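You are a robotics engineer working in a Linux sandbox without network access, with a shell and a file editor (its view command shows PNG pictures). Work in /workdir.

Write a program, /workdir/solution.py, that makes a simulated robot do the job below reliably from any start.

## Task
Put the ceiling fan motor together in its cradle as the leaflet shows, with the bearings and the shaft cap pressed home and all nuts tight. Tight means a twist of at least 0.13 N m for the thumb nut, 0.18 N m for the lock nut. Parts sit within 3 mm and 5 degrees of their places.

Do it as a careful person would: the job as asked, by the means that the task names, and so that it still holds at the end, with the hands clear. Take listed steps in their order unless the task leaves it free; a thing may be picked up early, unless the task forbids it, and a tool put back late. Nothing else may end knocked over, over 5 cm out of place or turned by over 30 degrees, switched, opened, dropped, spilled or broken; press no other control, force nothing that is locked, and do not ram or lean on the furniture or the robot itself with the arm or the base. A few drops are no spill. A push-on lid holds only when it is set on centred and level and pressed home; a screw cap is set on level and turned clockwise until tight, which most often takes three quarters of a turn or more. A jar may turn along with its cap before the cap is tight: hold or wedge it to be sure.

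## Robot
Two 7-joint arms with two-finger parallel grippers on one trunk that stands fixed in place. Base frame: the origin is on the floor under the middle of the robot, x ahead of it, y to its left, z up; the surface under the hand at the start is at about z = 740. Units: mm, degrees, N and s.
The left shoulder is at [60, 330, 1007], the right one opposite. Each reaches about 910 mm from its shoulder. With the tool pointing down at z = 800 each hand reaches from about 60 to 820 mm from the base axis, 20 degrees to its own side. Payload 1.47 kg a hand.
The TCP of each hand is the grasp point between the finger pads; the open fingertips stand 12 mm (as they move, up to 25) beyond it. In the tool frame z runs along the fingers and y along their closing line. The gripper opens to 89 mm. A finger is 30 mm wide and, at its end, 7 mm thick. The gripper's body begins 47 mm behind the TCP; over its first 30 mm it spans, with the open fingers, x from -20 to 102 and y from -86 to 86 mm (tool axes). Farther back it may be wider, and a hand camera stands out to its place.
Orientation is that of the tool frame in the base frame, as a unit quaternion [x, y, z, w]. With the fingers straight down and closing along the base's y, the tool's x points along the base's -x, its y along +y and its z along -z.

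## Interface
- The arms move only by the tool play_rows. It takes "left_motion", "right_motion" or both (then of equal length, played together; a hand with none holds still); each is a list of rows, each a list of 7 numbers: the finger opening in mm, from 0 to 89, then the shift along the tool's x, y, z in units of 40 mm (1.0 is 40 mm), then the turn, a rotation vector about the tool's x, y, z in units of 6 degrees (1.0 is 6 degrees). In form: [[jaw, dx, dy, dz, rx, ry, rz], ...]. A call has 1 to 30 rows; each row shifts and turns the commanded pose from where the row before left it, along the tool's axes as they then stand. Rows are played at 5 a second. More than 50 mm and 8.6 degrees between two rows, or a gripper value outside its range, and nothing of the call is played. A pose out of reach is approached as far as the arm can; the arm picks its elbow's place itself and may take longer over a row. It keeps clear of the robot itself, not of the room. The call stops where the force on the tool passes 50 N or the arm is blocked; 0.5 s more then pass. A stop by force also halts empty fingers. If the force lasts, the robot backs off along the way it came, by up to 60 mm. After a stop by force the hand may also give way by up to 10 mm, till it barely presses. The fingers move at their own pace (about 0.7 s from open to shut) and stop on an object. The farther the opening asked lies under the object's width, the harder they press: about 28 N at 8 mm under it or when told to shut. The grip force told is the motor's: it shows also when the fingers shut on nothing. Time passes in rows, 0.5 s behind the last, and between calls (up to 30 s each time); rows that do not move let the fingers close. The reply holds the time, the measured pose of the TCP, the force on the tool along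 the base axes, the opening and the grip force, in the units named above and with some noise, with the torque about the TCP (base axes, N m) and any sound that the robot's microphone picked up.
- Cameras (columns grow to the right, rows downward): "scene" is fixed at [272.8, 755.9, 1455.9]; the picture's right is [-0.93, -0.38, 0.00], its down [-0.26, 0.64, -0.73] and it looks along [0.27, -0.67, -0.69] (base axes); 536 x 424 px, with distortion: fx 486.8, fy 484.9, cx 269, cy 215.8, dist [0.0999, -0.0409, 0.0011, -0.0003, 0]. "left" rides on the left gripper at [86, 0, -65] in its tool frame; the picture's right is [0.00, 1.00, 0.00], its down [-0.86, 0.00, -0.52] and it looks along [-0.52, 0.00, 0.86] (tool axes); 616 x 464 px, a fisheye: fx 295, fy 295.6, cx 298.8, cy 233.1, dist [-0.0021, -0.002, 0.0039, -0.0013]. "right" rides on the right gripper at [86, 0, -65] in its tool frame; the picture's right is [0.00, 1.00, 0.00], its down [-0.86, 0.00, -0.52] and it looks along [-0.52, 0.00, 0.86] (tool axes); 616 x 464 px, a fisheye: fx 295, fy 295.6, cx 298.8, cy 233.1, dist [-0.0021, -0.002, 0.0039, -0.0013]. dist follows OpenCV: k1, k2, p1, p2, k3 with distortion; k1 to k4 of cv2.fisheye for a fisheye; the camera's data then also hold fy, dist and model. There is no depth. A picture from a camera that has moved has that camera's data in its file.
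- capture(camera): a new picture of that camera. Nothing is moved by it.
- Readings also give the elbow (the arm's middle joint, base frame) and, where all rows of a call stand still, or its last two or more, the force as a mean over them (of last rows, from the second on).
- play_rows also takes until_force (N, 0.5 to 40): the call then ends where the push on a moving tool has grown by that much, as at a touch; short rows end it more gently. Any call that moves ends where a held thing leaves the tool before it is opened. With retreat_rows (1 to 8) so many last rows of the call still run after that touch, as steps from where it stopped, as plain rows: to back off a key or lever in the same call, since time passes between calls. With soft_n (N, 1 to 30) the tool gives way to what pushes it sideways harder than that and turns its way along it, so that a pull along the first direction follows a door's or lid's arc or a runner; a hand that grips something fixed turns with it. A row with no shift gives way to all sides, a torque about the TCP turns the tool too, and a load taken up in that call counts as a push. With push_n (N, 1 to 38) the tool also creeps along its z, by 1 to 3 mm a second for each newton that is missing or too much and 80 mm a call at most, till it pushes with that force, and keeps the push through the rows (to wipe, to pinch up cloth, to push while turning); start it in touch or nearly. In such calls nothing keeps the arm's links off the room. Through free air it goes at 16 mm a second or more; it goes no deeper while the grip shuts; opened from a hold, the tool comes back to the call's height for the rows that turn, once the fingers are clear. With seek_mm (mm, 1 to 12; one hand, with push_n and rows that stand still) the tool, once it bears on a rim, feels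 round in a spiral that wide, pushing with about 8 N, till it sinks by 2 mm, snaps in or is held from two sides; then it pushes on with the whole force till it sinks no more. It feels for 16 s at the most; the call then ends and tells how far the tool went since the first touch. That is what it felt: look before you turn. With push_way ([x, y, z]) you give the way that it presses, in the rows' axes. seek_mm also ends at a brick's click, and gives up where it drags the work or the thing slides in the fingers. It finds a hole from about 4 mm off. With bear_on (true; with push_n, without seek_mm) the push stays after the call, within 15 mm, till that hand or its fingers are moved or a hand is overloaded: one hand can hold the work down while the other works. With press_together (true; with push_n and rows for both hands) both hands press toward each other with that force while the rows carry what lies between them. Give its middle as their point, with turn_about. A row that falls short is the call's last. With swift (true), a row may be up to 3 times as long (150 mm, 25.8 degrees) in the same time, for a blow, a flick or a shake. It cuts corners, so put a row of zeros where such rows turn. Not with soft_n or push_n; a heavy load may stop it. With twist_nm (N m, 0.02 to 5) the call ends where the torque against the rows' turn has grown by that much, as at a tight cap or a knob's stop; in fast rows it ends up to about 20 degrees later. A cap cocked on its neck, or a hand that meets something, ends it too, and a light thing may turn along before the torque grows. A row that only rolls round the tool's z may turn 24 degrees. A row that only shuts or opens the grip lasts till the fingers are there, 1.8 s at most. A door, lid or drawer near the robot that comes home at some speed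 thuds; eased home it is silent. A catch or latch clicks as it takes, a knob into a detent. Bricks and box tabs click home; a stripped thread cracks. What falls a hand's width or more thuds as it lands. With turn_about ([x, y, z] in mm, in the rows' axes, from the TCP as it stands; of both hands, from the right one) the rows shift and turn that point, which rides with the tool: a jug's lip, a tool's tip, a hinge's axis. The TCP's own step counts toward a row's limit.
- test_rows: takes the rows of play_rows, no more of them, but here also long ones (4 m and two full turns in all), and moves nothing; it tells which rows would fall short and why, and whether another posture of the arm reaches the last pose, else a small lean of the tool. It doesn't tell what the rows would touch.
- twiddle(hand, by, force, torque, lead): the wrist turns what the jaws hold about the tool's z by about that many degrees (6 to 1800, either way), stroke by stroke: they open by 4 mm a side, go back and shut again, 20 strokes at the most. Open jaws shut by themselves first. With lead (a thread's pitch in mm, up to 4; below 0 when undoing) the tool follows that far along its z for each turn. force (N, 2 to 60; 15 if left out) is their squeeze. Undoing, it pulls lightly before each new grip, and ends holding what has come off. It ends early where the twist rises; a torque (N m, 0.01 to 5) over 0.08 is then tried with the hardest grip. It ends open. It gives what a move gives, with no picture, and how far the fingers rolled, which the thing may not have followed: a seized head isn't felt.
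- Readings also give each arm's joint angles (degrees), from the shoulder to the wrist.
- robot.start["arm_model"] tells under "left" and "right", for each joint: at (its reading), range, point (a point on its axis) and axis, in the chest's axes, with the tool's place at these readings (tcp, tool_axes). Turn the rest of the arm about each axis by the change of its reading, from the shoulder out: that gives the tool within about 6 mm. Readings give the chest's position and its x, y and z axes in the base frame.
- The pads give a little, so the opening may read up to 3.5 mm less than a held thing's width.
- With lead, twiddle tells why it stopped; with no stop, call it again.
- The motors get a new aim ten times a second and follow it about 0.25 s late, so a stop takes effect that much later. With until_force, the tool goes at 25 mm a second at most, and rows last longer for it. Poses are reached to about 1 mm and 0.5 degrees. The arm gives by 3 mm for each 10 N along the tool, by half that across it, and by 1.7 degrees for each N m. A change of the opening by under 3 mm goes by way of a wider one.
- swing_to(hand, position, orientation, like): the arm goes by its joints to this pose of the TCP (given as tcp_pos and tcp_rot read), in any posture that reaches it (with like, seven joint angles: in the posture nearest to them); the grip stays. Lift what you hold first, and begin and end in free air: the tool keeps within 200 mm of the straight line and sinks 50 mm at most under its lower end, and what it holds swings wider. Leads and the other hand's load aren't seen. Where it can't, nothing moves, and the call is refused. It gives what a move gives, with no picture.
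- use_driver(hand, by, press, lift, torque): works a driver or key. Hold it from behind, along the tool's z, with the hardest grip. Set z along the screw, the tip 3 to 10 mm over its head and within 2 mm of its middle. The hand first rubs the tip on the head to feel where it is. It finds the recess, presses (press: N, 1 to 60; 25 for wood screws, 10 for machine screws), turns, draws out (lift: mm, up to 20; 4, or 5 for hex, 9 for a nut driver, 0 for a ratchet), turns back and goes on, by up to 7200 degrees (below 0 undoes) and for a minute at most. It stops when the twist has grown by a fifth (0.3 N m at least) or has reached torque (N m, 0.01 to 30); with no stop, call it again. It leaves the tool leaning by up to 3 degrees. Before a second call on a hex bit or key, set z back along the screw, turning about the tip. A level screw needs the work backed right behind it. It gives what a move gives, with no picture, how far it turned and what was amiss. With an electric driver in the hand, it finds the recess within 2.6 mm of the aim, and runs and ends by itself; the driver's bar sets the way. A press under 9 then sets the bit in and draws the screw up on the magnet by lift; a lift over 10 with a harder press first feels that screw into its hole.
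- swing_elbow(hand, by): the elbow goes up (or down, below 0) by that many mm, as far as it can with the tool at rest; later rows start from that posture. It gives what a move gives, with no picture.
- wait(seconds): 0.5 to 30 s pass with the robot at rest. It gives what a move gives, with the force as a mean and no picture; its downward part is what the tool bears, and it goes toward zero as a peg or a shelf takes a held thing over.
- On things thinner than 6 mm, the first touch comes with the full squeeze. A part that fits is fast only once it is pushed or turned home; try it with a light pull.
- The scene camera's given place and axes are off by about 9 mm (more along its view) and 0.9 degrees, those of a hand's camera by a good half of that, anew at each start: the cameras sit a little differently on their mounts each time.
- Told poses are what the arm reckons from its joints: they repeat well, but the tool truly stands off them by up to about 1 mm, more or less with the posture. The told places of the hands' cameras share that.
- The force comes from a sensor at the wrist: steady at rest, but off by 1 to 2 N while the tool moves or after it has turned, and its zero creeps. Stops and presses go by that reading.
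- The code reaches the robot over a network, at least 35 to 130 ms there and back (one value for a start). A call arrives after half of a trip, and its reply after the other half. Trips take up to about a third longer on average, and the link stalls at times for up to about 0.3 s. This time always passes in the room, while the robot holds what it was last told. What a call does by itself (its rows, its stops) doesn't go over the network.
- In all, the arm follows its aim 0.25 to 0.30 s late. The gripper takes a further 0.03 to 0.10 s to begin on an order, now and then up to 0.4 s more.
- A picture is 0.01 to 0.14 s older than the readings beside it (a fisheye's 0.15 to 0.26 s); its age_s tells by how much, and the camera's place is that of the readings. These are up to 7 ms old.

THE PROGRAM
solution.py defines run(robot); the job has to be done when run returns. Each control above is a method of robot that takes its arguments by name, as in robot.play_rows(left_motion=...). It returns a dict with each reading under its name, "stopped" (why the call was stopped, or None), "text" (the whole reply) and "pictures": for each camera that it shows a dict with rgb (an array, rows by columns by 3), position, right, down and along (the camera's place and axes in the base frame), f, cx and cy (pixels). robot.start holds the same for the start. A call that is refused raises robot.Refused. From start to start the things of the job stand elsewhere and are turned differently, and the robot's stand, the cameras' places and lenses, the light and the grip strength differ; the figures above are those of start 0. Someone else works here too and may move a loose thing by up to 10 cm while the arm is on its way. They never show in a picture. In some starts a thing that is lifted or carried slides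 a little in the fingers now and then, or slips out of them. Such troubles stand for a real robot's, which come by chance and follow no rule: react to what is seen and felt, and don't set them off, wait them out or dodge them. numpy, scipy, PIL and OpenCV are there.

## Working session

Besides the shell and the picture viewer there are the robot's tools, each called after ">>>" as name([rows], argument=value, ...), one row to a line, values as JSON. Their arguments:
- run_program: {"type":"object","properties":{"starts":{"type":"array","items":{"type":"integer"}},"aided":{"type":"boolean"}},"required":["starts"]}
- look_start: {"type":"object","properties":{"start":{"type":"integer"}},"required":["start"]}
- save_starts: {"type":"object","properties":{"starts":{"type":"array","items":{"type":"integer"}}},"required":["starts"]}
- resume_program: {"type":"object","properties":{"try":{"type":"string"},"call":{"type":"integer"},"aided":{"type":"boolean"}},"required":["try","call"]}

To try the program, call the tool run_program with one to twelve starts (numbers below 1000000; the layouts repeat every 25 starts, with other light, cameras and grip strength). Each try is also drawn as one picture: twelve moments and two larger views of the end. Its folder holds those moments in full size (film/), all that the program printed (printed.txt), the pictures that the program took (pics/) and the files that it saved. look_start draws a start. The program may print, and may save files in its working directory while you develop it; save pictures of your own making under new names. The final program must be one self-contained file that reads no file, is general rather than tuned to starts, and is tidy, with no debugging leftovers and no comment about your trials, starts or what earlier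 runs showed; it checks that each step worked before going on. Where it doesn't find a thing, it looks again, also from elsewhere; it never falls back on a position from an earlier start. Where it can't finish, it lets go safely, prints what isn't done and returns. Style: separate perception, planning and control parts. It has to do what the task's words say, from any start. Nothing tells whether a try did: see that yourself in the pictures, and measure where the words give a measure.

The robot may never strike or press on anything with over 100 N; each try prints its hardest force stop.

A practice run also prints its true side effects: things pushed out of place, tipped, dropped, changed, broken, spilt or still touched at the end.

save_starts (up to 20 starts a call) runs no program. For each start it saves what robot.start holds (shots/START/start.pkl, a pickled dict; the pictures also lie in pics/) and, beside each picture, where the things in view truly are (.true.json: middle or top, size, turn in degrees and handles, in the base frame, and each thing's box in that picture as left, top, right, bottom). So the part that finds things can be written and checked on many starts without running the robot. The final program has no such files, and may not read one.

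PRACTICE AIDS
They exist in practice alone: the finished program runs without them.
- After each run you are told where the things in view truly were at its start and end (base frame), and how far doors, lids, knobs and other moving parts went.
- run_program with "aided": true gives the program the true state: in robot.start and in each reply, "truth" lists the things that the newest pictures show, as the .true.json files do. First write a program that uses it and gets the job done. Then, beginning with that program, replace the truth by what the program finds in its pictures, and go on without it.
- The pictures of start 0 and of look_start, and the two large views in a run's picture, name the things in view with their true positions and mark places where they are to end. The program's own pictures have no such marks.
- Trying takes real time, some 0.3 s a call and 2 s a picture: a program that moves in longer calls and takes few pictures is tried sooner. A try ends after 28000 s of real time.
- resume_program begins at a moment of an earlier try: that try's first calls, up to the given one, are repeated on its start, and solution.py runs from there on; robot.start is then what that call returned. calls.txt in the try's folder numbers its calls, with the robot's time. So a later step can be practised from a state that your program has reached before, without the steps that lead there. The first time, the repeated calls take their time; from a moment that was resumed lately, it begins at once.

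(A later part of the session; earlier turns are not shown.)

```bash
cd /workdir && cat src/20_view.py src/22_find.py src/23_stray.py
```

```text
# ======================================================================================
# Perception: pictures, and fitting shapes to their edges
# ======================================================================================

VIEW_RANGE = 620.0


@dataclass
class Body:
    """A shape at a pose."""
    shape: Shape
    pose: np.ndarray

    def hides(self, points, eye, slack=0.4):
        back = inverse(self.pose)
        return self.shape.hides(transform(back, points), transform(back, eye), slack)


def sample(image, pixels):
    """Bilinear samples of an image at an array of (column, row) of any shape."""
    flat = np.asarray(pixels, np.float32).reshape(-1, 2)
    padded = np.resize(flat, (-(-len(flat) // 1000), 1000, 2))
    values = cv2.remap(image, padded, None, cv2.INTER_LINEAR, borderMode=cv2.BORDER_REPLICATE)
    return values.reshape(-1, *image.shape[2:])[:len(flat)].reshape(*pixels.shape[:-1], *image.shape[2:])


def edge_field(tone, floor):
    """Along the ridges of the edges, their direction as (cos, sin) of the doubled angle; elsewhere 0."""
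    dx, dy = (cv2.Scharr(tone, cv2.CV_32F, *order, scale=1 / 32) for order in ((1, 0), (0, 1)))
    xx, yy, xy = ((a * b).sum(2) for a, b in ((dx, dx), (dy, dy), (dx, dy)))
    energy, angle = xx + yy, np.arctan2(2 * xy, xx - yy) / 2
    across = np.dstack([np.cos(angle), np.sin(angle)])
    pixels = np.dstack(np.meshgrid(np.arange(tone.shape[1]), np.arange(tone.shape[0])))
    ridge = (energy >= sample(energy, pixels + across)) & (energy > sample(energy, pixels - across))
    doubled = np.dstack([xx - yy, 2 * xy]) * (ridge / (energy + floor ** 2))[..., None]
    return 2.2 * cv2.GaussianBlur(np.float32(doubled), (0, 0), 0.9)


class View:
    """A picture of a hand's camera with its lens, its pose and the hand that shows in it."""

    def __init__(self, picture, mount, hand):
        self.told = frame(picture["position"], np.array([picture["right"], picture["down"], picture["along"]]).T)
        self.focal = np.array([picture["f"], picture["fy"]])
        self.centre = np.array([picture["cx"], picture["cy"]])
        self.lens = np.array(picture["dist"], float)
        self.hand, self.mount, self.screens = hand, mount, []
        rgb = np.asarray(picture["rgb"], np.float32)
        self.size = np.array(rgb.shape[1::-1])
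        coarse = np.dstack(np.meshgrid(np.arange(2, self.size[0], 4), np.arange(2, self.size[1], 4)))
        rays = self.rays(coarse)
        free = self.frames(coarse) & ~hand.hides(self.eye + 500 * rays.reshape(-1, 3), self.eye, -3.0).reshape(rays.shape[:2])
        ground = self.eye + rays * ((TABLE - self.eye[2]) / np.minimum(rays[..., 2:], -0.05))
        on_table = free & (abs(ground[..., 0] - 540) < 240) & (abs(ground[..., 1]) < 600)
        on_table = coarse[on_table if on_table.sum() > 200 else free]
        self.free = self.enlarged(free)
        self.tone = cv2.GaussianBlur(np.sqrt(rgb + 8), (0, 0), 0.8)
        grain = np.linalg.norm(sample(self.tone, on_table + (1, 0)) - sample(self.tone, on_table - (1, 0)), axis=1) / 2
        self.field = edge_field(self.tone, 3.5 * max(0.02, float(np.median(grain))))
        logs = np.log(cv2.GaussianBlur(rgb, (0, 0), 0.7) + 6)
        red, green, blue = np.moveaxis(logs - np.median(sample(logs, on_table), axis=0), 2, 0)
        shade = cv2.medianBlur(np.uint8(100 * np.clip(sample(green, coarse) * free + 0.5, 0, 0.7)), 25) / 100 - 0.5
        self.colour = np.dstack([red - green, blue - green, green - self.enlarged(shade)]).astype(np.float32)

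    def enlarged(self, coarse):
        return cv2.resize(coarse.astype(np.float32), tuple(map(int, self.size)))

    @property
    def pose(self):
        return self.told @ self.mount

    @property
    def eye(self):
        return place_of(self.pose)

    def seen_from(self, tool):
        """The same camera at another pose of its hand, to tell what it would show."""
        other = copy(self)
        other.told, other.hand = tool @ inverse(self.hand.pose) @ self.told, Body(self.hand.shape, tool)
        return other

    def masked(self, screens):
        """The same view, in which further bodies hide what is behind them."""
        other = copy(self)
        other.screens = screens
        return other

    def softened(self, blur):
        """The same view with its edges spread by so many pixels, so that a rough guess meets them."""
        other = copy(self)
        other.field = cv2.GaussianBlur(self.field, (0, 0), blur) * np.float32(np.hypot(1, blur))
        return other

    def project(self, points):
        local = transform(inverse(self.pose), points)
        radius = np.hypot(local[..., 0], local[..., 1]) + 1e-9
        angle = np.minimum(np.arctan2(radius, local[..., 2]), 1.4)
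        bent = angle * np.polyval([*self.lens[::-1], 1], angle * angle)
        return local[..., :2] * (bent / radius)[..., None] * self.focal + self.centre

    def rays(self, pixels):
        flat = (pixels - self.centre) / self.focal
        bent = angle = np.linalg.norm(flat, axis=-1, keepdims=True) + 1e-9
        for _ in range(3):
            angle = bent / np.polyval([*self.lens[::-1], 1], angle * angle)
        return np.concatenate([flat / bent * np.sin(angle), np.cos(angle)], axis=-1) @ self.pose[:3, :3].T

    def frames(self, pixels):
        return ((pixels > 3) & (pixels < self.size - 4)).all(-1) & (
            np.linalg.norm((pixels - self.centre) / self.focal, axis=-1) < 1.07)

    def shows(self, points, bodies=()):
        """Which of the points are in the picture and hidden neither by the hand nor by the bodies."""
        seen = self.frames(self.project(points)) & ~self.hand.hides(points, self.eye, -1.0)
        for body in [*bodies, *self.screens]:
            seen &= ~body.hides(points, self.eye)
        return seen

    def edges(self, body, others=()):
        """The points of a body's edges that show, and the edges' normals in the picture."""
        points, tangents = body.shape.edges(transform(inverse(body.pose), self.eye))
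        points, tangents = transform(body.pose, points), tangents @ body.pose[:3, :3].T
        seen = self.shows(points, [body, *others])
        points, tangents = points[seen], tangents[seen]
        along = unit(self.project(points + 0.1 * tangents) - self.project(points))
        return points, along[:, ::-1] * (1, -1)

    def agreement(self, points, normals):
        """From -1 to 1: how well the picture's edges run as these would. Leading axes are alternatives."""
        doubled = np.c_[normals[:, 0] ** 2 - normals[:, 1] ** 2, 2 * normals[:, 0] * normals[:, 1]]
        pixels = self.project(points)
        return (sample(self.field, pixels) * doubled).sum(-1) * self.frames(pixels)

    def measure(self, body, others, reach):
        """Edge points of a body, their pixel gradients, their distances to the picture's edges, and weights."""
        points, normals = self.edges(body, others)
        if len(points) == 0:
            return points, points, np.zeros(0), np.zeros(0)
        pixels = self.project(points)
        steps = np.arange(-reach - 0.75, reach + 0.76, 0.25)
        profile = sample(self.tone, pixels[:, None] + steps[:, None] * normals[:, None])
        slope, steps = np.linalg.norm(profile[:, 4:] - profile[:, :-4], axis=2), steps[2:-2]
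        peaks = (slope[:, 1:-1] >= slope[:, :-2]) & (slope[:, 1:-1] > slope[:, 2:])
        merit = peaks * np.sqrt(slope[:, 1:-1]) * np.exp(-0.5 * (steps[1:-1] / reach) ** 2)
        rows, best = np.arange(len(points)), merit.argmax(1) + 1
        before, peak, after = (slope[rows, best + k] for k in (-1, 0, 1))
        offsets = steps[best] + 0.125 * (after - before) / np.maximum(2 * peak - before - after, 1e-6)
        weights = np.clip(self.agreement(self.eye + self.rays(pixels + offsets[:, None] * normals), normals), 0, 1)
        gradients = np.stack([((self.project(points + 0.1 * axis) - pixels) * normals).sum(1) / 0.1
                              for axis in np.eye(3)], axis=1)
        found = merit.max(1) > 0
        return points[found], gradients[found], offsets[found], weights[found] ** 2


def slide(direction, spread):
    """A freedom of a fit: a shift along a direction, expected to be about spread mm."""
    return np.r_[np.asarray(direction, float) * spread, 0, 0, 0]


def swivel(axis, spread):
    """A freedom of a fit: a turn about an axis, expected to be about spread degrees."""
    return np.r_[0, 0, 0, np.asarray(axis, float) * spread]


def displaced(pose, twist, pivot):
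    return shifted(turned(pose, twist[3:], pivot), twist[:3])


def sensitivity(points, gradients, freedoms, pivot):
    return np.c_[gradients, np.radians(np.cross(points - pivot, gradients))] @ freedoms.T


def robust_step(jacobian, offsets, weights, so_far, scale):
    """The step of the parameters that meets most of the edges, each parameter being held to 0 by a unit prior."""
    step = np.zeros(len(so_far))
    for width in scale * np.array([3, 2, 1.5, 1, 1, 1]):
        trust = weights / (1 + ((offsets - jacobian @ step) / width) ** 2)
        weighted = jacobian.T * trust
        step = np.linalg.solve(weighted @ jacobian + np.eye(len(step)), weighted @ offsets - so_far)
    return step


def fit(body, views, freedoms, others=(), reaches=(3, 2, 1.5, 1.5), pivot=None):
    """The body moved within its freedoms so that its edges lie on those of the pictures."""
    freedoms, start = np.array(freedoms), body.pose
    pivot = place_of(start) if pivot is None else pivot
    amounts = np.zeros(len(freedoms))
    for reach in reaches:
        points, gradients, offsets, weights = map(np.concatenate, zip(*(v.measure(body, others, reach) for v in views)))
        moved_pivot = pivot + (amounts @ freedoms)[:3]
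        amounts += robust_step(sensitivity(points, gradients, freedoms, moved_pivot), offsets, weights, amounts, reach / 4)
        body = Body(body.shape, displaced(start, amounts @ freedoms, pivot))
    return body


def support(body, views, others=()):
    """The mean agreement of the body's edges with the pictures; 0 where too little of it shows."""
    values = [view.agreement(*edges) for view in views if len((edges := view.edges(body, others))[0])]
    return float(sum(v.sum() for v in values) / (sum(map(len, values)) + 5))


def sweep(body, views, offsets, others=(), most=160):
    """The body at the one of the given shifts where its edges agree best, and that agreement."""
    total, count = np.zeros(len(offsets)), 5
    for view in views:
        points, normals = view.edges(body, others)
        keep = slice(None, None, 1 + len(points) // most)
        if len(points):
            total += np.concatenate([view.agreement(points[keep] + batch[:, None], normals[keep]).sum(1)
                                     for batch in np.array_split(offsets, 1 + len(offsets) // 500)])
            count += len(points[keep])
    return Body(body.shape, shifted(body.pose, offsets[total.argmax()])), float(total.max() / count)


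def grid(reach, pitch, axes=(X, Y)):
    ticks = np.arange(-round(reach / pitch), round(reach / pitch) + 1) * pitch
    return np.stack(np.meshgrid(*[ticks] * len(axes)), -1).reshape(-1, len(axes)) @ np.array(axes)


def best_yaw(body, views, angles, others=()):
    choices = [Body(body.shape, body.pose @ upright(0, 0, 0, angle)) for angle in angles]
    return max(choices, key=lambda choice: support(choice, views, others))


ON_TABLE = [slide(X, 5), slide(Y, 5), swivel(Z, 5)]


def as_seen(body, view, reach):
    """Where a camera that may sit off its told place shows the body, within a reach."""
    for width, pitch in ((reach, 1.5), (2.25, 0.75)):
        depths = grid(max(0.6 * width, 3), 3, [unit(place_of(body.pose) - view.eye)])
        body = sweep(body, [view], (grid(width, pitch) + depths[:, None]).reshape(-1, 3))[0]
    return fit(body, [view], ON_TABLE + [slide(Z, 5)], reaches=(2, 1.5))


def calibrate(views, bodies, reach):
    """Corrects the mount that the views of one camera share, from upright bodies at known heights.

    Each view first finds the bodies on its own, within the reach. Returns them as placed anew.
    """
    own = 3 * np.array(ON_TABLE)
    spreads = np.array([slide(X, 4), slide(Y, 4), slide(Z, 8)] + [swivel(axis, 0.6) for axis in np.eye(3)])
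    mount, starts = views[0].mount, [body.pose for body in bodies]
    amounts = np.zeros(6 + 3 * len(bodies))
    amounts[:6] = np.r_[place_of(mount), rotation_vector(mount)] / spreads.diagonal()
    for alone in (True, False, False, False, False):
        blocks = []
        for view, (index, body) in product(views, enumerate(bodies)):
            if np.linalg.norm(view.eye - place_of(body.pose)) > VIEW_RANGE or not view.shows(place_of(body.pose)[None]):
                continue
            seen = as_seen(body, view, reach) if alone else body
            points, gradients, offsets, weights = view.measure(seen, (), 1.5)
            moved = transform(body.pose @ inverse(seen.pose), points)
            camera = spreads @ np.kron(np.eye(2), view.pose[:3, :3].T)
            jacobian = np.zeros((len(points), len(amounts)))
            jacobian[:, :6] = -sensitivity(moved, gradients, camera, view.eye)
            jacobian[:, 6 + 3 * index:9 + 3 * index] = sensitivity(moved, gradients, own, place_of(body.pose))
            blocks.append((jacobian, offsets + ((points - moved) * gradients).sum(1), weights))
        amounts += robust_step(*map(np.concatenate, zip(*blocks)), amounts, reach / 6 if alone else 0.4)
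        mount[:] = displaced(np.eye(4), amounts[:6] @ spreads, np.zeros(3))
        bodies = [Body(body.shape, displaced(start, row @ own, place_of(start)))
                  for body, start, row in zip(bodies, starts, amounts[6:].reshape(-1, 3))]
    return bodies


# ======================================================================================
# Perception: finding the parts on the table
# ======================================================================================

WORKSPACE = ((250.0, 950.0), (-580.0, 580.0))


@dataclass(eq=False)
class Part:
    """A part as last seen: how well it matched the pictures, from 0 to 1, and which hand looked at it closely."""
    kind: Kind
    pose: np.ndarray
    merit: float = 0.0
    witness: str = ""

    @property
    def body(self):
        return Body(self.kind.shape, self.pose)

    @property
    def place(self):
        return place_of(self.pose)

    @property
    def centre(self):
        return transform(self.pose, self.kind.middle * Z)


def likeness(colours, name):
    """From 0 to 1: how well sampled colours fit a named one."""
    low, high = np.array(COLOURS[name], np.float32).T
    excess = np.maximum(np.maximum(low - colours, colours - high), 0) / np.float32((0.02, 0.02, 0.15))
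    return np.exp(-0.5 * (excess * excess).sum(-1))


def paint_match(body, views, others=()):
    values = [np.zeros(1)]
    for radius, z, name in body.shape.paint:
        points = transform(body.pose, circle_points(radius, z)[0])
        for view in views:
            seen = points[view.shows(points, [body, *others])]
            if len(seen):
                values.append(likeness(sample(view.colour, view.project(seen)), name))
    return float(np.concatenate(values).mean())


def merit(body, views, others=()):
    return support(body, views, others) * (0.5 + 0.5 * paint_match(body, views, others))


def table_cells(region, pitch):
    xs, ys = (np.arange(low, high, pitch) for low, high in region)
    return np.stack(np.meshgrid(xs, ys, [0.0], indexing="ij"), -1)[:, :, 0]


def pooled(views, images, points):
    """The sum of what the views' images hold at these points, and how many of the views can tell."""
    total = np.zeros((2, *points.shape[:-1]), np.float32)
    for view, image in zip(views, images):
        pixels = view.project(points)
        tells = view.frames(pixels) * sample(view.free, pixels) * (np.linalg.norm(points - view.eye, axis=-1) < VIEW_RANGE)
        total += sample(image, pixels) * tells, tells
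    return total


def bare_table(view):
    """The pixels of the wide, smooth stretches that have the table's colour."""
    smooth = cv2.dilate(np.linalg.norm(view.field, axis=2), np.ones((3, 3))) < 0.45
    labels = ndimage.label(smooth & (likeness(view.colour, "table") > 0.3) & (view.free > 0.5))[0]
    areas = np.bincount(labels.ravel())
    areas[0] = 0
    return cv2.morphologyEx(np.float32(areas[labels] > 0.03 * labels.size), cv2.MORPH_CLOSE, np.ones((5, 5)))


class ColourMaps:
    """The mean look of level planes over a region of the table, from several views."""
    PITCH = 3.0

    def __init__(self, views, region):
        self.views, self.cells, self.planes = views, table_cells(region, self.PITCH), {}

    def ring(self, radius, z, name):
        """For each cell, how much a ring about it looks like the named colour."""
        if (z, name) not in self.planes:
            self.planes[z, name] = pooled(self.views, [likeness(view.colour, name) for view in self.views], self.cells + z * Z)
        ticks = np.arange(-(radius // self.PITCH) - 1, radius // self.PITCH + 2) * self.PITCH
        kernel = np.clip(1 - abs(np.hypot(ticks[:, None], ticks) - radius) / self.PITCH, 0, 1)
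        like, tells = (cv2.filter2D(plane, -1, kernel / kernel.sum()) for plane in self.planes[z, name])
        return like / (tells + 0.1)

    def peaks(self, kind, floor, count):
        paint = np.mean([self.ring(radius, floor + z, name) for radius, z, name in kind.shape.paint], axis=0)
        _, z, name = kind.shape.paint[0]
        around = kind.radius + 9
        score = paint * (0.1 + self.ring(around, TABLE, "table")) * (1.1 - self.ring(around, floor + z, name)) ** 2
        tops = (score == ndimage.maximum_filter(score, 9)) & (score > 0.06)
        return self.cells[tops][np.argsort(-score[tops])[:count]] + floor * Z


def good_views(views, point, count=5):
    """The views that show a point best: near ones that have it in the clear."""
    clear = [v for v in views if v.shows(point + grid(12, 12)).all() and np.linalg.norm(v.eye - point) < VIEW_RANGE]
    return sorted(clear, key=lambda view: np.linalg.norm(view.eye - point))[:count]


def settle(kind, pose, views, reach, others=(), any_yaw=False):
    """The upright part that the views show within reach of a pose."""
    offsets = grid(reach, min(np.linalg.norm(view.eye - place_of(pose)) for view in views) / 260)
    yaws = np.arange(0, kind.period, 200 / kind.radius) if any_yaw else []
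    tries = yaws if any_yaw and kind is TERMINAL else [0]
    body = max((sweep(Body(kind.shape, pose @ upright(0, 0, 0, yaw)), views, offsets, others) for yaw in tries),
               key=lambda result: result[1])[0]
    if len(yaws):
        body = best_yaw(body, views[:3], yaws, others)
    body = fit(body, views, ON_TABLE, others, (2, 1.5, 1.5))
    return Part(kind, body.pose, merit(body, views, others))


def candidates(kind, maps):
    found = []
    for floor in kind.floors:
        for point in maps.peaks(kind, floor, 3 if kind.radius > 30 else 9):
            if views := good_views(maps.views, point + kind.shape.paint[0][1] * Z):
                found.append(settle(kind, frame(point), views, 5 + kind.radius / 8, any_yaw=True))
    return sorted(found, key=lambda part: -part.merit)


def find_parts(views, wanted, known=(), region=WORKSPACE, least=0.25):
    """The best matches for a list of kinds, that keep clear of each other and of the known parts."""
    maps, found = ColourMaps(views, region), []
    for part in sorted((c for kind in dict.fromkeys(wanted) for c in candidates(kind, maps)), key=lambda c: -c.merit):
        vacant = sum(kind is part.kind for kind in wanted) > sum(other.kind is part.kind for other in found)
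        apart = all(span(part.place, other.place) > 0.7 * (part.kind.radius + other.kind.radius)
                    for other in [*found, *known])
        if vacant and apart and part.merit > least:
            found.append(part)
    return found


class Relief:
    """An upper bound of the height of whatever stands on the table, the known parts left out.

    A point is free where a view sees bare table behind it. What no view sees past is taken
    to rise away from the robot as the leaning leaflets do.
    """
    PITCH = 5.0
    REGION = ((150.0, 1100.0), (-700.0, 700.0))
    LEVELS = (0, 15, 30, 50, 75, 105, 140)
    LEAFLET_FOOT = 795.0

    def __init__(self, views, parts):
        cells = table_cells(self.REGION, self.PITCH)
        heights, masks = np.full(cells.shape[:2], 300.0), [bare_table(view) for view in views]
        for level in self.LEVELS[::-1]:
            bare, tells = pooled(views, masks, cells + (TABLE + level) * Z)
            heights[(bare > 0.15 * tells) & (bare > 0.6)] = level
        offsets = [np.linalg.norm(cells - part.place * (1, 1, 0), axis=2) for part in parts]
        for part, offset in zip(parts, offsets):
            heights[offset < part.kind.radius + 14] = 0
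        xs = cells[:, 0, 0]
        heights[xs < WORKSPACE[0][0] + 40] = 0
        heights = ndimage.grey_opening(heights, 3)
        covered = ndimage.binary_closing((heights[(xs > 810) & (xs < 980)] > 0).mean(0) > 0.4, np.ones(7))
        heights[np.ix_(xs > self.LEAFLET_FOOT, covered)] = 300
        for row in range(1, len(heights)):
            heights[row] = np.minimum(heights[row], heights[row - 1] + 2.4 * self.PITCH + 20 * (heights[row - 1] == 0))
        for part, offset in zip(parts, offsets):
            if part.kind is STATOR and part.place[2] > TABLE + 5:
                heights[offset < 44] = 20
        self.heights, self.widened = heights, {}

    def tops(self, points, margin):
        """The greatest height within a margin of each point; very low over bare table."""
        if margin not in self.widened:
            ticks = np.arange(-int(margin / self.PITCH) - 1, int(margin / self.PITCH) + 2) * self.PITCH
            wide = ndimage.maximum_filter(self.heights, footprint=np.hypot(ticks[:, None], ticks) <= margin)
            self.widened[margin] = np.where(wide > 0, TABLE + wide, -1e3)
        cells = np.rint((points[..., :2] - np.array(self.REGION)[:, 0]) / self.PITCH).astype(int)
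        rows, columns = np.moveaxis(np.clip(cells, 0, np.array(self.heights.shape) - 1), -1, 0)
        return self.widened[margin][rows, columns]


# ======================================================================================
# Perception: a part that has fallen and may lie any way
# ======================================================================================

ANY_WAY = [slide(axis, 6) for axis in np.eye(3)] + [swivel(axis, 12) for axis in np.eye(3)]


def attitude(azimuth, tilt, roll=0.0):
    """A rotation that tilts z toward an azimuth. Without roll about that z, the y axis stays level."""
    return rotation(Z * azimuth) @ rotation(Y * tilt) @ rotation(Z * roll)


def attitudes(kind):
    """Rotations that cover the ways a kind of part can come to lie."""
    step, boxy = 18 if kind.radius < 30 else 11, kind is TERMINAL
    for tilt in np.arange(0, kind.tumble + 1, step):
        count = round(360 / step * (1 if boxy else np.sin(np.radians(tilt)))) or 1
        for azimuth, roll in product(np.arange(count) * 360 / count, (0, 90) if boxy and tilt % 180 else (0,)):
            yield attitude(azimuth, tilt, roll)


def spots_like(kind, views, region, known):
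    """The (score, point) where the views agree on a patch of a kind's colours, or on a small thing on the bare table."""
    maps, found = ColourMaps(views, region), []
    radius, _, colour = kind.shape.paint[0]
    around, levels = np.hypot(kind.radius, kind.middle) + 7, TABLE + np.arange(8, 125, 9)
    scores = np.array([maps.ring(radius, z, colour) * (1.1 - maps.ring(around, z, colour)) ** 2 for z in levels])
    if kind.radius < 15:
        odd = (1 - maps.ring(6, levels[0], "table")) * maps.ring(around, TABLE, "table") * (maps.ring(6, levels[0], "any") > 0.8)
        scores[0] = np.maximum(scores[0], 0.7 * odd)
    tops = (scores == ndimage.maximum_filter(scores, (7, 9, 9))) & (scores > 0.1)
    for level, row, column in zip(*np.nonzero(tops)):
        point = maps.cells[row, column] + levels[level] * Z
        rivals = [part for part in known if part.kind is kind or part.kind.radius < 20]
        if all(np.linalg.norm(point - part.centre) > part.kind.radius + 12 for part in rivals):
            found.append((float(scores[level, row, column]), point))
    return found


def lying_at(kind, point, views, others):
    """The part that the views show about a point, whichever way it lies."""
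    size = 1.5 + kind.radius / 20
    soft, offsets = [view.softened(0.8 * size) for view in views], grid(2 * size + 0.1, size, (X, Y, 1.5 * Z))
    guesses = [sweep(Body(kind.shape, frame(point - kind.middle * turn[:, 2], turn)), soft, offsets, others, 50)
               for turn in attitudes(kind)]
    found = []
    for body, _ in sorted(guesses, key=lambda guess: -guess[1])[:14]:
        for reaches in ((2.5 * size, 2 * size, 1.5 * size, 3), (3, 2, 1.5, 1.5)):
            body = fit(body, views, ANY_WAY, others, reaches, transform(body.pose, kind.middle * Z))
            if kind.period and kind is not TERMINAL:
                body = best_yaw(body, views, np.arange(0, kind.period, 200 / kind.radius), others)
        found.append(Part(kind, body.pose, merit(body, views, others)))
    best = max(found, key=lambda part: part.merit)
    if not kind.period:
        best.pose = frame(best.place, attitude(bearing(best.pose[:3, 2]), tilt_of(best.pose)))
    return best
```

```bash
cd /workdir && cat src/24_track.py src/30_plan.py src/40_arm.py
```

```text
# ======================================================================================
# Perception: close looks at a part, on the table, in the hand and in the assembly
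# ======================================================================================

LEVEL = [slide(X, 3), slide(Y, 3), slide(Z, 0.7), swivel(Z, 3)]


def recognise(part, views, others, reach=6):
    """The upright part seen anew near its last place, turned as nearly like before as it can be."""
    seen = settle(part.kind, part.pose, views, reach, others, any_yaw=True)
    if part.kind.period:
        change = yaw_of(seen.pose) - yaw_of(part.pose)
        seen.pose = seen.pose @ upright(0, 0, 0, wrap(change, part.kind.period) - change)
    return seen


def sharpen(part, views, others):
    """The pose of an upright part from two or more near views, which also tell its height."""
    return fit(sweep(part.body, views, grid(5, 0.5), others)[0], views, LEVEL, others, (2, 1.5, 1.5)).pose


def grip_seen(kind, grip, view):
    """A held part's pose in the tool frame as the hand's camera shows it, and how well. A slide has to be evident."""
    tool = view.hand.pose
    closing, pivot = tool[:3, 1], transform(tool, (0, 0, fingertip(kind.hold.width) - 4))
    freedoms = [slide(Z, 3), slide(np.cross(closing, Z), 0.3), slide(closing, 0.3), swivel(closing, 2)]
    sideways, body = grid(2.4, 0.3, (closing,)), Body(kind.shape, tool @ grip)
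    stayed, slid = (fit(sweep(body, [view], offsets)[0], [view], freedoms, pivot=pivot)
                    for offsets in (sideways, (sideways + grid(9, 0.4, (Z,))[:, None]).reshape(-1, 3)))
    body = slid if support(slid, [view]) > support(stayed, [view]) + 0.06 else stayed
    return inverse(tool) @ body.pose, support(body, [view])


def shaft_tip(stator):
    return Body(SHAFT_TIP_SHAPE, stator.pose @ upright(0, 0, STATOR.height))


def stator_seen(stator, foot, views, others):
    """The stator's pose, leaning from its foot to where the views show the tip of its shaft."""
    tip = Body(SHAFT_TIP_SHAPE, frame(foot + STATOR.height * Z))
    tip = fit(sweep(tip, views, grid(9, 0.5), others)[0], views, LEVEL[:3], others, (2, 1.5, 1.5))
    lean = np.degrees(np.cross(Z, unit(place_of(tip.pose) - foot)))
    return turned(upright(*foot, yaw_of(stator.pose)), lean, foot)


def inspect(part, views, others):
    """A part that has been let go, as the views show it near where it should be."""
    body = Body(part.kind.shape, sharpen(part, views, others))
    return Part(part.kind, body.pose, merit(body, views, others))


# ======================================================================================
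# Planning: reach, room, grasps and routes
# ======================================================================================

APPROACH_PLAY = 16
RELEASE_PLAY = 9
LOOK_RISE = 60
YAWS = np.arange(0, 360, 15.0)


class Kinematics:
    """An arm's joints, solved with the elbow near the upright plane through the shoulder."""
    EASE = np.array([1, 1, 0.2, 1, 1, 1, 1])

    def __init__(self, model, chest):
        self.zero, self.limits = np.array(model["at"]), np.array(model["range"])
        self.points = transform(chest, model["point"])
        self.axes = unit(np.array(model["axis"]) @ chest[:3, :3].T)
        axes = Rotation.from_matrix(np.array(model["tool_axes"]).T).as_matrix()
        self.tool, self.shoulder = chest @ frame(model["tcp"], axes), self.points[0]
        self.length = np.linalg.norm(np.diff(self.points[[0, 3, 4]], axis=0), axis=1).sum()

    def forward(self, joints):
        """The tool's pose, and each joint's point and axis."""
        pose, points, axes = np.eye(4), [], []
        for point, axis, angle in zip(self.points, self.axes, joints - self.zero):
            points.append(pose[:3, :3] @ point + pose[:3, 3])
            axes.append(pose[:3, :3] @ axis)
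            pose = pose @ turned(np.eye(4), axis * angle, point)
        return pose @ self.tool, np.array(points), np.array(axes)

    def easy_yaw(self, place):
        """The hand's yaw at a place that leaves the last joint in the middle of its range."""
        return bearing(place - self.shoulder) + 180

    def inward(self, pose):
        return unit((self.shoulder - place_of(pose)) * (1, 1, 0))

    def roll(self, pose):
        return wrap(hand_yaw(pose) - self.easy_yaw(place_of(pose)))

    def solve(self, pose):
        """Joint angles for a tool pose and the mm of reach left over, or None."""
        goal = place_of(pose)
        if np.linalg.norm(goal - 247 * pose[:3, 2] - self.shoulder) > self.length + 80:
            return None
        joints = np.array([bearing(goal - self.shoulder) * self.axes[0, 2], 20, 0, 90, 0, 70,
                           -self.roll(pose) * self.axes[6] @ self.tool[:3, 2]])
        for _ in range(25):
            tool, points, axes = self.forward(joints)
            error = np.r_[(goal - place_of(tool)) / 300, cv2.Rodrigues(pose[:3, :3] @ tool[:3, :3].T)[0].ravel()]
            if np.linalg.norm(error) < 2e-3:
                spare = self.length - np.linalg.norm(points[4] - self.shoulder)
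                return (joints, spare) if self.leeway(joints) > 0 else None
            jacobian = np.c_[np.cross(axes, place_of(tool) - points) / 300, axes].T * self.EASE
            damping = 1e-4 + 0.05 * min(error @ error, 1)
            joints += np.degrees(self.EASE * (np.linalg.solve(jacobian @ jacobian.T + damping * np.eye(6), error) @ jacobian))
        return None

    def leeway(self, joints):
        return min((joints - self.limits[:, 0]).min(), (self.limits[:, 1] - joints).min())

    def strain(self, pose, reserve=7):
        """A cost for a stretched or folded arm and a straight or far rolled wrist; infinite out of reach."""
        joints, spare = self.solve(pose) or (None, 0)
        if spare < reserve or self.leeway(joints) < 7:
            return np.inf
        excesses = np.maximum([35 - spare, joints[3] - 145, 25 - joints[5]], 0)
        return excesses @ excesses / 400 + (joints[6] / 150) ** 4

    def eased(self, pose):
        """A pose in free air, leaning a little if the arm would have to stretch for it."""
        axis = np.cross(Z, self.inward(pose))
        leaning = (turned(pose, axis * angle, place_of(pose)) for angle in (0, 1.5, 3, 5))
        return next((other for other in leaning if (self.solve(other) or (None, 0))[1] > 7), pose)


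class Room:
    """What the hands have to keep clear of: the relief and the parts."""
    CROWDING = ((20, 0.0), (14, 0.3), (9, 0.8), (5, 2.0), (2.5, 5.0), (0.5, 12.0))

    def __init__(self, relief, parts):
        self.relief, self.parts = relief, parts

    def columns(self, without):
        """Upright tubes (x, y, bore, radius, top) that enclose the parts."""
        found = []
        for part in self.parts:
            if part not in without:
                for x, y, bore, radius, top in (solid.column() for solid in part.kind.shape.solids):
                    x, y, top = transform(part.pose, (x, y, top))
                    found.append((x, y, bore, radius, top))
        return found

    def lift(self, points, beside, above, without=()):
        """How far clouds of points must rise to keep the margins beside and above everything."""
        tops = self.relief.tops(points, beside)
        low, high = points.reshape(-1, 3).min(0), points.reshape(-1, 3).max(0)
        for x, y, bore, radius, top in self.columns(without):
            reach = radius + beside
            if top + above > low[2] and low[0] - reach < x < high[0] + reach and low[1] - reach < y < high[1] + reach:
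                distance = np.hypot(points[..., 0] - x, points[..., 1] - y)
                tops = np.maximum(tops, np.where((distance < reach) & (distance >= bore - beside), top, -1e3))
        return np.maximum((tops + above - points[..., 2]).max(-1), 0)

    def crowding(self, tool, opening, without=()):
        """A cost for how near the hand comes to anything; infinite if it would touch."""
        points = transform(tool, hand_points(round(opening), 7))
        return next((cost for margin, cost in self.CROWDING if self.lift(points, margin, 1.5, without) == 0), np.inf)


def grip_on(hold, yaw, lean):
    """The tool's pose in the frame of the part it holds. A leaning hand takes it with its lower corner."""
    turn = pointing_down(yaw, lean)
    behind = 10 - 0.15 * lean if lean else 15
    corner = behind * heading(yaw) + max(hold.contact - behind * np.tan(np.radians(lean)), hold.lowest) * Z
    return frame(corner - turn @ (-15, 0, fingertip(hold.width)) + hold.aside * turn[:, 1], turn)


def burden(opening, part=None, grip=None):
    """Points on the hand and on what it holds, in the tool frame."""
    points = [hand_points(round(opening), 14)]
    if part:
        points += [transform(grip, solid.surface(12)) for solid in part.kind.shape.solids]
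    return np.vstack(points)


@dataclass
class Transfer:
    """A way to move a part: the hand, its pose in the part's frame, and the turn of the part at its goal."""
    side: str
    hand: np.ndarray
    turn: float
    cost: float


class Planner:
    def __init__(self, kinematics, room):
        self.kinematics, self.room = kinematics, room

    def cost(self, side, tool, opening, rise, without=()):
        """The cost of a hand standing at a pose that it comes down to from higher up."""
        arm = self.kinematics[side]
        across = -tool[1, 3] * SIDES[side]
        if across > 210:
            return np.inf
        strain = arm.strain(raised(tool, rise)) + max(0, across - 60) / 100
        if strain < np.inf and span(place_of(tool), arm.shoulder) < 500:
            strain += arm.strain(tool)
        return strain + (self.room.crowding(tool, opening, without) if strain < np.inf else 0)

    def transfers(self, part, goal, stop, leans):
        """The ways to take a part to a goal pose with one hand, the best first. It is let go at the height stop."""
        kind, ways = part.kind, []
        hold, release = kind.hold, raised(goal, stop - goal[2, 3] + 2)
        hover = float(self.room.lift(transform(release, burden(0, part, np.eye(4))[len(burden(0)):]), 10, 22, [part]))
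        turns = np.arange(0, 360, kind.period) if kind.period else YAWS
        for side in self.kinematics:
            for lean in leans:
                hands = [grip_on(hold, yaw, lean) for yaw in hold.yaws or YAWS]
                if kind.hold.aside:
                    hands += [shifted(hand, -2 * hold.aside * hand[:3, 1]) for hand in hands]
                endings = {}
                for index, hand in enumerate(hands):
                    start = self.cost(side, part.pose @ hand, hold.width + APPROACH_PLAY, LOOK_RISE + 8, [part])
                    for turn in turns if start < np.inf else ():
                        key = (index >= len(YAWS), round(hand_yaw(hand) + turn) % 360)
                        tool = release @ upright(0, 0, 0, turn) @ hand
                        if key not in endings:
                            endings[key] = self.cost(side, tool, hold.width + RELEASE_PLAY, hover, [part])
                        rolled = abs(self.kinematics[side].roll(tool) - self.kinematics[side].roll(part.pose @ hand))
                        cost = start + endings[key] + rolled / 200 + lean / (6 if hold.aside else 20)
                        if cost < np.inf:
                            ways.append(Transfer(side, hand, turn, cost))
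        return sorted(ways, key=lambda way: way.cost)

    def open_places(self, part):
        """Poses on the table where a part would stand in the clear and within easy reach, the best first."""
        spots = table_cells(((420, 701), (-400, 401)), 20).reshape(-1, 3) + TABLE * Z
        spots = spots[np.argsort(np.linalg.norm(spots - 0.7 * part.place - 0.3 * np.array([500, 0, TABLE]), axis=1))]
        spots = spots[np.linalg.norm(spots - part.place, axis=1) > 30]
        return [upright(*spot, yaw_of(part.pose)) for margin in (50, 25, 10)
                for spot in spots[self.room.lift(spots[:, None], part.kind.radius + margin, 0, [part]) == 0][:3]]

    def stances(self, pose, hold, without):
        """The (cost, side, tool pose) in which a hand can work on a part that stays in place, the best first."""
        tools = [pose @ grip_on(hold, yaw, lean) for yaw in YAWS for lean in hold.leans]
        found = [(self.cost(side, tool, hold.width, LOOK_RISE, without), side, tool)
                 for side in self.kinematics for tool in tools]
        return sorted((stance for stance in found if stance[0] < np.inf), key=lambda stance: stance[0])

    def stroke(self, side, tool, outward=None):
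        """The longest clockwise roll that a hand has room for at a tool's place: its first pose, its angle and its cost.

        If a bearing is given, the camera keeps to that side.
        """
        arm, place = self.kinematics[side], place_of(tool)
        yaws = arm.easy_yaw(place) + np.arange(-150, 151, 10)
        if outward is not None:
            yaws = yaws[abs(wrap(yaws + 180 - outward)) <= 70]
        yaws = [yaw for yaw in yaws if arm.strain(frame(place, pointing_down(yaw)), 2) < np.inf]
        run = max(np.split(yaws, np.flatnonzero(np.diff(yaws) > 11) + 1), key=len)[-23:]
        if len(run) < 6:
            return tool, 0, np.inf
        first, angle = frame(place, pointing_down(run[-1])), run[-1] - run[0]
        return first, angle, arm.strain(first, 2) + 200 / angle

    def brakes(self, carrier):
        """The (cost, side, bearing, tool pose) in which shut fingers can bear on the carrier's rim, the best first."""
        found = []
        for side, sign in SIDES.items():
            for angle in sign * np.array([113, 103, 123, 93, 133]):
                along = -heading(angle) * np.sin(np.radians(60)) - Z * np.cos(np.radians(60))
                across = sign * np.cross(heading(angle), Z)
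                closing = np.cross(along, across)
                tips = carrier.place + 45 * heading(angle) + 3 * Z + 7 * closing * np.sign(closing[2])
                tool = frame(tips - fingertip(0) * along, np.array([across, closing, along]).T)
                cost = self.cost(side, tool, 0, LOOK_RISE, [carrier]) + abs(abs(angle) - 113) / 50
                found.append((cost, side, angle, tool))
        return sorted((brake for brake in found if brake[0] < np.inf), key=lambda brake: brake[0])

    def clear_of_all(self, tool, points):
        """The tool's pose raised until the points can move sideways over what is near."""
        return raised(tool, float(self.room.lift(transform(tool, points), 14, 15)))

    def lookouts(self, side, hover, points, worth):
        """Two poses to the left and right of a hovering one, or a little higher, that are worth most as viewpoints."""
        yaw, best = hand_yaw(hover), []
        for sign in (1, -1):
            choices = [(0, hover)]
            for ahead, aside in product((0, 35, 70), (30, 55, 85, 115)):
                offset = ahead * heading(yaw) + sign * aside * heading(yaw + 90)
                clouds = transform(hover, points) + np.linspace(0, 1, 7)[:, None, None] * offset
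                rise = self.room.lift(clouds, 10, 10).max()
                tool = shifted(hover, offset + rise * Z)
                if rise < 45 and self.kinematics[side].strain(tool) < np.inf:
                    choices.append((worth(tool) / (1 + (np.linalg.norm(offset) + 3 * rise) / 150), tool))
            best.append(max(choices, key=lambda choice: choice[0])[1])
        return best

    def route(self, side, start, goal, points, floor, without=()):
        """Poses from above the start to above the goal, as low as floor and the room allow; None if there is none."""
        arm, middle = self.kinematics[side], (place_of(start) + place_of(goal)) / 2
        across = np.cross(unit((place_of(goal) - place_of(start)) * (1, 1, 0)), Z)
        vias = [middle + offset * across for offset in (0, 70, -70, 150, -150, 240, -240)]
        vias.append((middle + arm.shoulder * 0.4) / 1.4)
        routes = [self.heights(self.sweep_path(side, start, via, goal), points, floor, without) for via in vias]
        for poses in sorted(routes, key=route_cost):
            if all(arm.solve(arm.eased(pose)) for pose in poses[::-2]):
                return [arm.eased(pose) for pose in poses]
        return None

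    def sweep_path(self, side, start, via, goal):
        """A level curve through a point, along which the wrist rolls within its range."""
        arm, a, b = self.kinematics[side], place_of(start), place_of(goal)
        yaws = [hand_yaw(start), hand_yaw(goal)]
        slants = [rotation(-Z * yaw) @ pose[:3, :3] for yaw, pose in zip(yaws, (start, goal))]
        yaws = [arm.easy_yaw(place_of(pose)) + arm.roll(pose) for pose in (start, goal)]
        slant = rotation_vector(slants[1] @ slants[0].T)
        count = int(max((span(a, via) + span(via, b)) / 15, abs(yaws[1] - yaws[0]) / 7, np.linalg.norm(slant) / 5)) + 2
        return [frame(a + t * (b - a) + 4 * t * (1 - t) * (via - (a + b) / 2) * (1, 1, 0),
                      rotation(Z * (yaws[0] + t * (yaws[1] - yaws[0]))) @ rotation(t * slant) @ slants[0])
                for t in np.linspace(0, 1, count)]

    def heights(self, poses, points, floor, without):
        clouds = np.array([transform(pose, points) for pose in poses])
        places = np.array([place_of(pose) for pose in poses])
        run = np.r_[0, np.cumsum(np.linalg.norm(np.diff(places[:, :2], axis=0), axis=1) + 2)]
        sunk = np.maximum(clouds[..., 2].min(1) - TABLE - 20, 0)
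        clouds[..., 2] -= sunk[:, None]
        least = places[:, 2] - sunk + self.room.lift(clouds, 16, 14, without)
        level = places[:, 2] - clouds[..., 2].min(1) - sunk + floor
        least = np.maximum(least, np.minimum(level, np.minimum(places[0, 2] + 20 + run, places[-1, 2] + run[-1] - run)))
        least[[0, -1]] = np.maximum(least, places[:, 2])[[0, -1]]
        least = (least - 1.2 * np.maximum(abs(run[:, None] - run) - 20, 0)).max(1)
        return [raised(pose, z - pose[2, 3]) for pose, z in zip(poses, least)]


def route_cost(poses):
    places = np.array([place_of(pose) for pose in poses])
    steps = np.linalg.norm(np.diff(places, axis=0), axis=1)
    return steps.sum() + (steps * (places[1:, 2] - TABLE)).sum() / 150


def seat_pose(seat, reference, height):
    """A part's pose at a height over its seat, from the pose of the part it is placed by."""
    up = reference[:3, 2]
    place = transform(reference, (*seat.at, 0)) + up / up[2] * (TABLE + height - reference[2, 3])
    return upright(*place, CARRIER_YAW if seat.kind is CARRIER else yaw_of(reference))


def way_down(seat, goal, mouth):
    """A part's poses on its way down: past the mouth of its seat or the shaft's tip, and a little beyond its goal."""
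    corners = [(mouth, seat.entry + 6), (mouth, seat.entry - 8), (place_of(goal), seat.rest + 18)]
    corners = corners[:3 if seat.entry - seat.rest > 28 else 1] + [(corners[-1][0], seat.rest - 4)]
    places = [np.array([*at[:2], goal[2, 3] + height - seat.rest]) for at, height in corners]
    legs = [np.linspace(a, b, 2 + int((a[2] - b[2]) / 40))[1:] for a, b in zip(places, places[1:])]
    return [frame(place, goal[:3, :3]) for place in np.vstack([places[0], *legs])]


# ======================================================================================
# Control: one arm
# ======================================================================================

class Setback(Exception):
    """A step has not gone as planned."""


class Missing(Setback):
    """A part is not where it was thought to be."""


class Lost(Setback):
    """A part has been searched for in vain."""


def rows_along(poses, jaw, stride):
    """Rows of even length, at most stride mm and 8 degrees each, through a chain of poses."""
    legs = [(place_of(b) - place_of(a), rotation_vector(b[:3, :3] @ a[:3, :3].T)) for a, b in zip(poses, poses[1:])]
    lengths = [max(np.linalg.norm(shift) / stride, np.linalg.norm(turn) / 8, 1e-6) for shift, turn in legs]
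    ends, rows, last = np.cumsum(lengths), [], poses[0]
    for time in np.linspace(0, ends[-1], int(np.ceil(ends[-1])) + 1)[1:]:
        leg = min(np.searchsorted(ends, time), len(legs) - 1)
        shift, turn = np.array(legs[leg]) * (1 - (ends[leg] - time) / lengths[leg])
        pose = frame(place_of(poses[leg]) + shift, rotation(turn) @ poses[leg][:3, :3])
        step, last = inverse(last) @ pose, pose
        rows.append([jaw, *place_of(step) / 40, *rotation_vector(step) / 6])
    return rows


def gap(pose, goal, point=(0, 0, 0)):
    """How far a point that rides with the tool is from its goal, and how far the tool is turned from it."""
    return (np.linalg.norm(transform(pose, point) - transform(goal, point)),
            np.linalg.norm(rotation_vector(inverse(pose) @ goal)))


class Arm:
    """Moves one arm from its measured pose, and keeps its last readings."""
    COMPLIANCE = 0.5

    def __init__(self, robot, side):
        self.robot, self.side = robot, side
        self.mount, self.held_width, self.sounds = np.eye(4), None, []
        self.read(robot.start)
        self.jaw = min(self.opening, 89)

    def read(self, reply):
        position, quaternion = reply[self.side + "_tcp_pos"], reply[self.side + "_tcp_rot"]
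        self.pose = frame(position, Rotation.from_quat(quaternion).as_matrix())
        self.opening, self.force = reply[self.side + "_opening"], np.array(reply[self.side + "_force"])
        self.joints = np.array(reply[self.side + "_joint angles"])
        self.stopped, self.text = reply["stopped"] or "", reply["text"]
        self.sounds += re.findall(r"\b(snap|pop)\b", self.text)
        if self.held_width and self.opening < 0.6 * self.held_width:
            self.held_width = None
            raise Missing("the part slipped out of the fingers")

    def call(self, control, **arguments):
        try:
            self.read(getattr(self.robot, control)(**arguments))
        except self.robot.Refused as refusal:
            raise Setback(f"{control} was refused: {refusal}") from refusal

    def play(self, rows, **options):
        for first in range(0, len(rows), 30):
            motion = np.array(rows[first:first + 30], float).tolist()
            self.call("play_rows", **{self.side + "_motion": motion}, **options)
            if self.stopped or "out of reach" in self.text:
                break

    def still(self, count):
        return [[self.jaw, 0, 0, 0, 0, 0, 0]] * count

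    def look(self):
        """A view from the hand's camera, once the arm is at rest."""
        self.call("wait", seconds=0.5)
        picture = self.robot.capture(camera=self.side)["pictures"][self.side]
        return View(picture, self.mount, Body(hand_shape(self.opening), self.pose))

    def swing(self, pose, joints):
        self.call("swing_to", hand=self.side, position=place_of(pose).tolist(),
                  orientation=Rotation.from_matrix(pose[:3, :3]).as_quat().tolist(), like=joints.tolist())

    def follow(self, poses, stride=None):
        """Goes through the poses in free air."""
        self.play(rows_along([self.pose, *poses], self.jaw, stride or (20 if self.held_width else 35)) + self.still(1))
        distance, angle = gap(self.pose, poses[-1])
        if distance > 9 or angle > 4:
            raise Setback(f"the {self.side} arm fell short by {distance:.0f} mm: {self.stopped or 'out of reach'}")

    def move(self, pose, stride=None):
        self.follow([pose], stride)

    def settle(self, pose, point=(0, 0, 0), tolerance=0.5):
        """Goes to a near pose and works off what the arm stands off it, as felt at a point of the tool."""
        for _ in range(4):
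            here = transform(self.pose, point)
            shift, turn = transform(pose, point) - here, rotation_vector(pose[:3, :3] @ self.pose[:3, :3].T)
            turn *= np.linalg.norm(turn) > tolerance + 0.15
            if np.linalg.norm(shift * (1, 1, 0.4)) < tolerance and not turn.any():
                break
            share = 1 if np.linalg.norm(shift) > 2.5 else 0.7
            goal = shifted(turned(self.pose, share * turn, here), share * shift)
            self.play(rows_along([self.pose, goal], self.jaw, 8) + self.still(1))

    def touch(self, pose, force=4, stride=2):
        """Goes toward a pose until it meets something; tells whether it did."""
        self.play(rows_along([self.pose, pose], self.jaw, stride), until_force=force)
        return bool(self.stopped)

    def press(self, force, rows=None, **options):
        """Pushes straight down, through the rows if any are given."""
        self.play(rows or self.still(8), push_n=force, push_way=(-Z @ self.pose[:3, :3]).tolist(), **options)

    def ease_off(self):
        """Takes back a push, so that the hand stays where it is when it lets go."""
        level = self.pose[2, 3]
        for _ in range(4):
            if self.force[2] < 2.5 or self.pose[2, 3] > level + 0.7:
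                break
            self.play(rows_along([self.pose, raised(self.pose, self.COMPLIANCE * self.force[2])], self.jaw, 8))

    def open(self, opening):
        self.jaw, self.held_width = min(opening, 89), None
        self.play(self.still(2))

    def grasp(self, width):
        """Shuts the fingers on a thing of that width."""
        self.open(0)
        if abs(self.opening - width) > 2.5:
            found = self.opening
            self.open(width + APPROACH_PLAY)
            raise Missing(f"the fingers shut to {found:.1f} mm instead of {width:.1f} mm")
        self.held_width = width

    def roll(self, angle, advance=0.0, **options):
        """Rolls about the tool's z, clockwise as seen from above, and advances along it."""
        count = int(abs(angle) / 20.01) + 1
        self.play(self.still(1) + [[self.jaw, 0, 0, advance / 40 / count, 0, 0, angle / 6 / count]] * count, **options)

    def twiddle(self, angle, torque, pitch):
        """Turns the nut between the fingers; tells whether it resisted with that torque."""
        self.held_width = None
        self.call("twiddle", hand=self.side, by=angle, torque=torque, lead=pitch)
        self.jaw = self.opening
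        return "rose to the torque" in self.text
```

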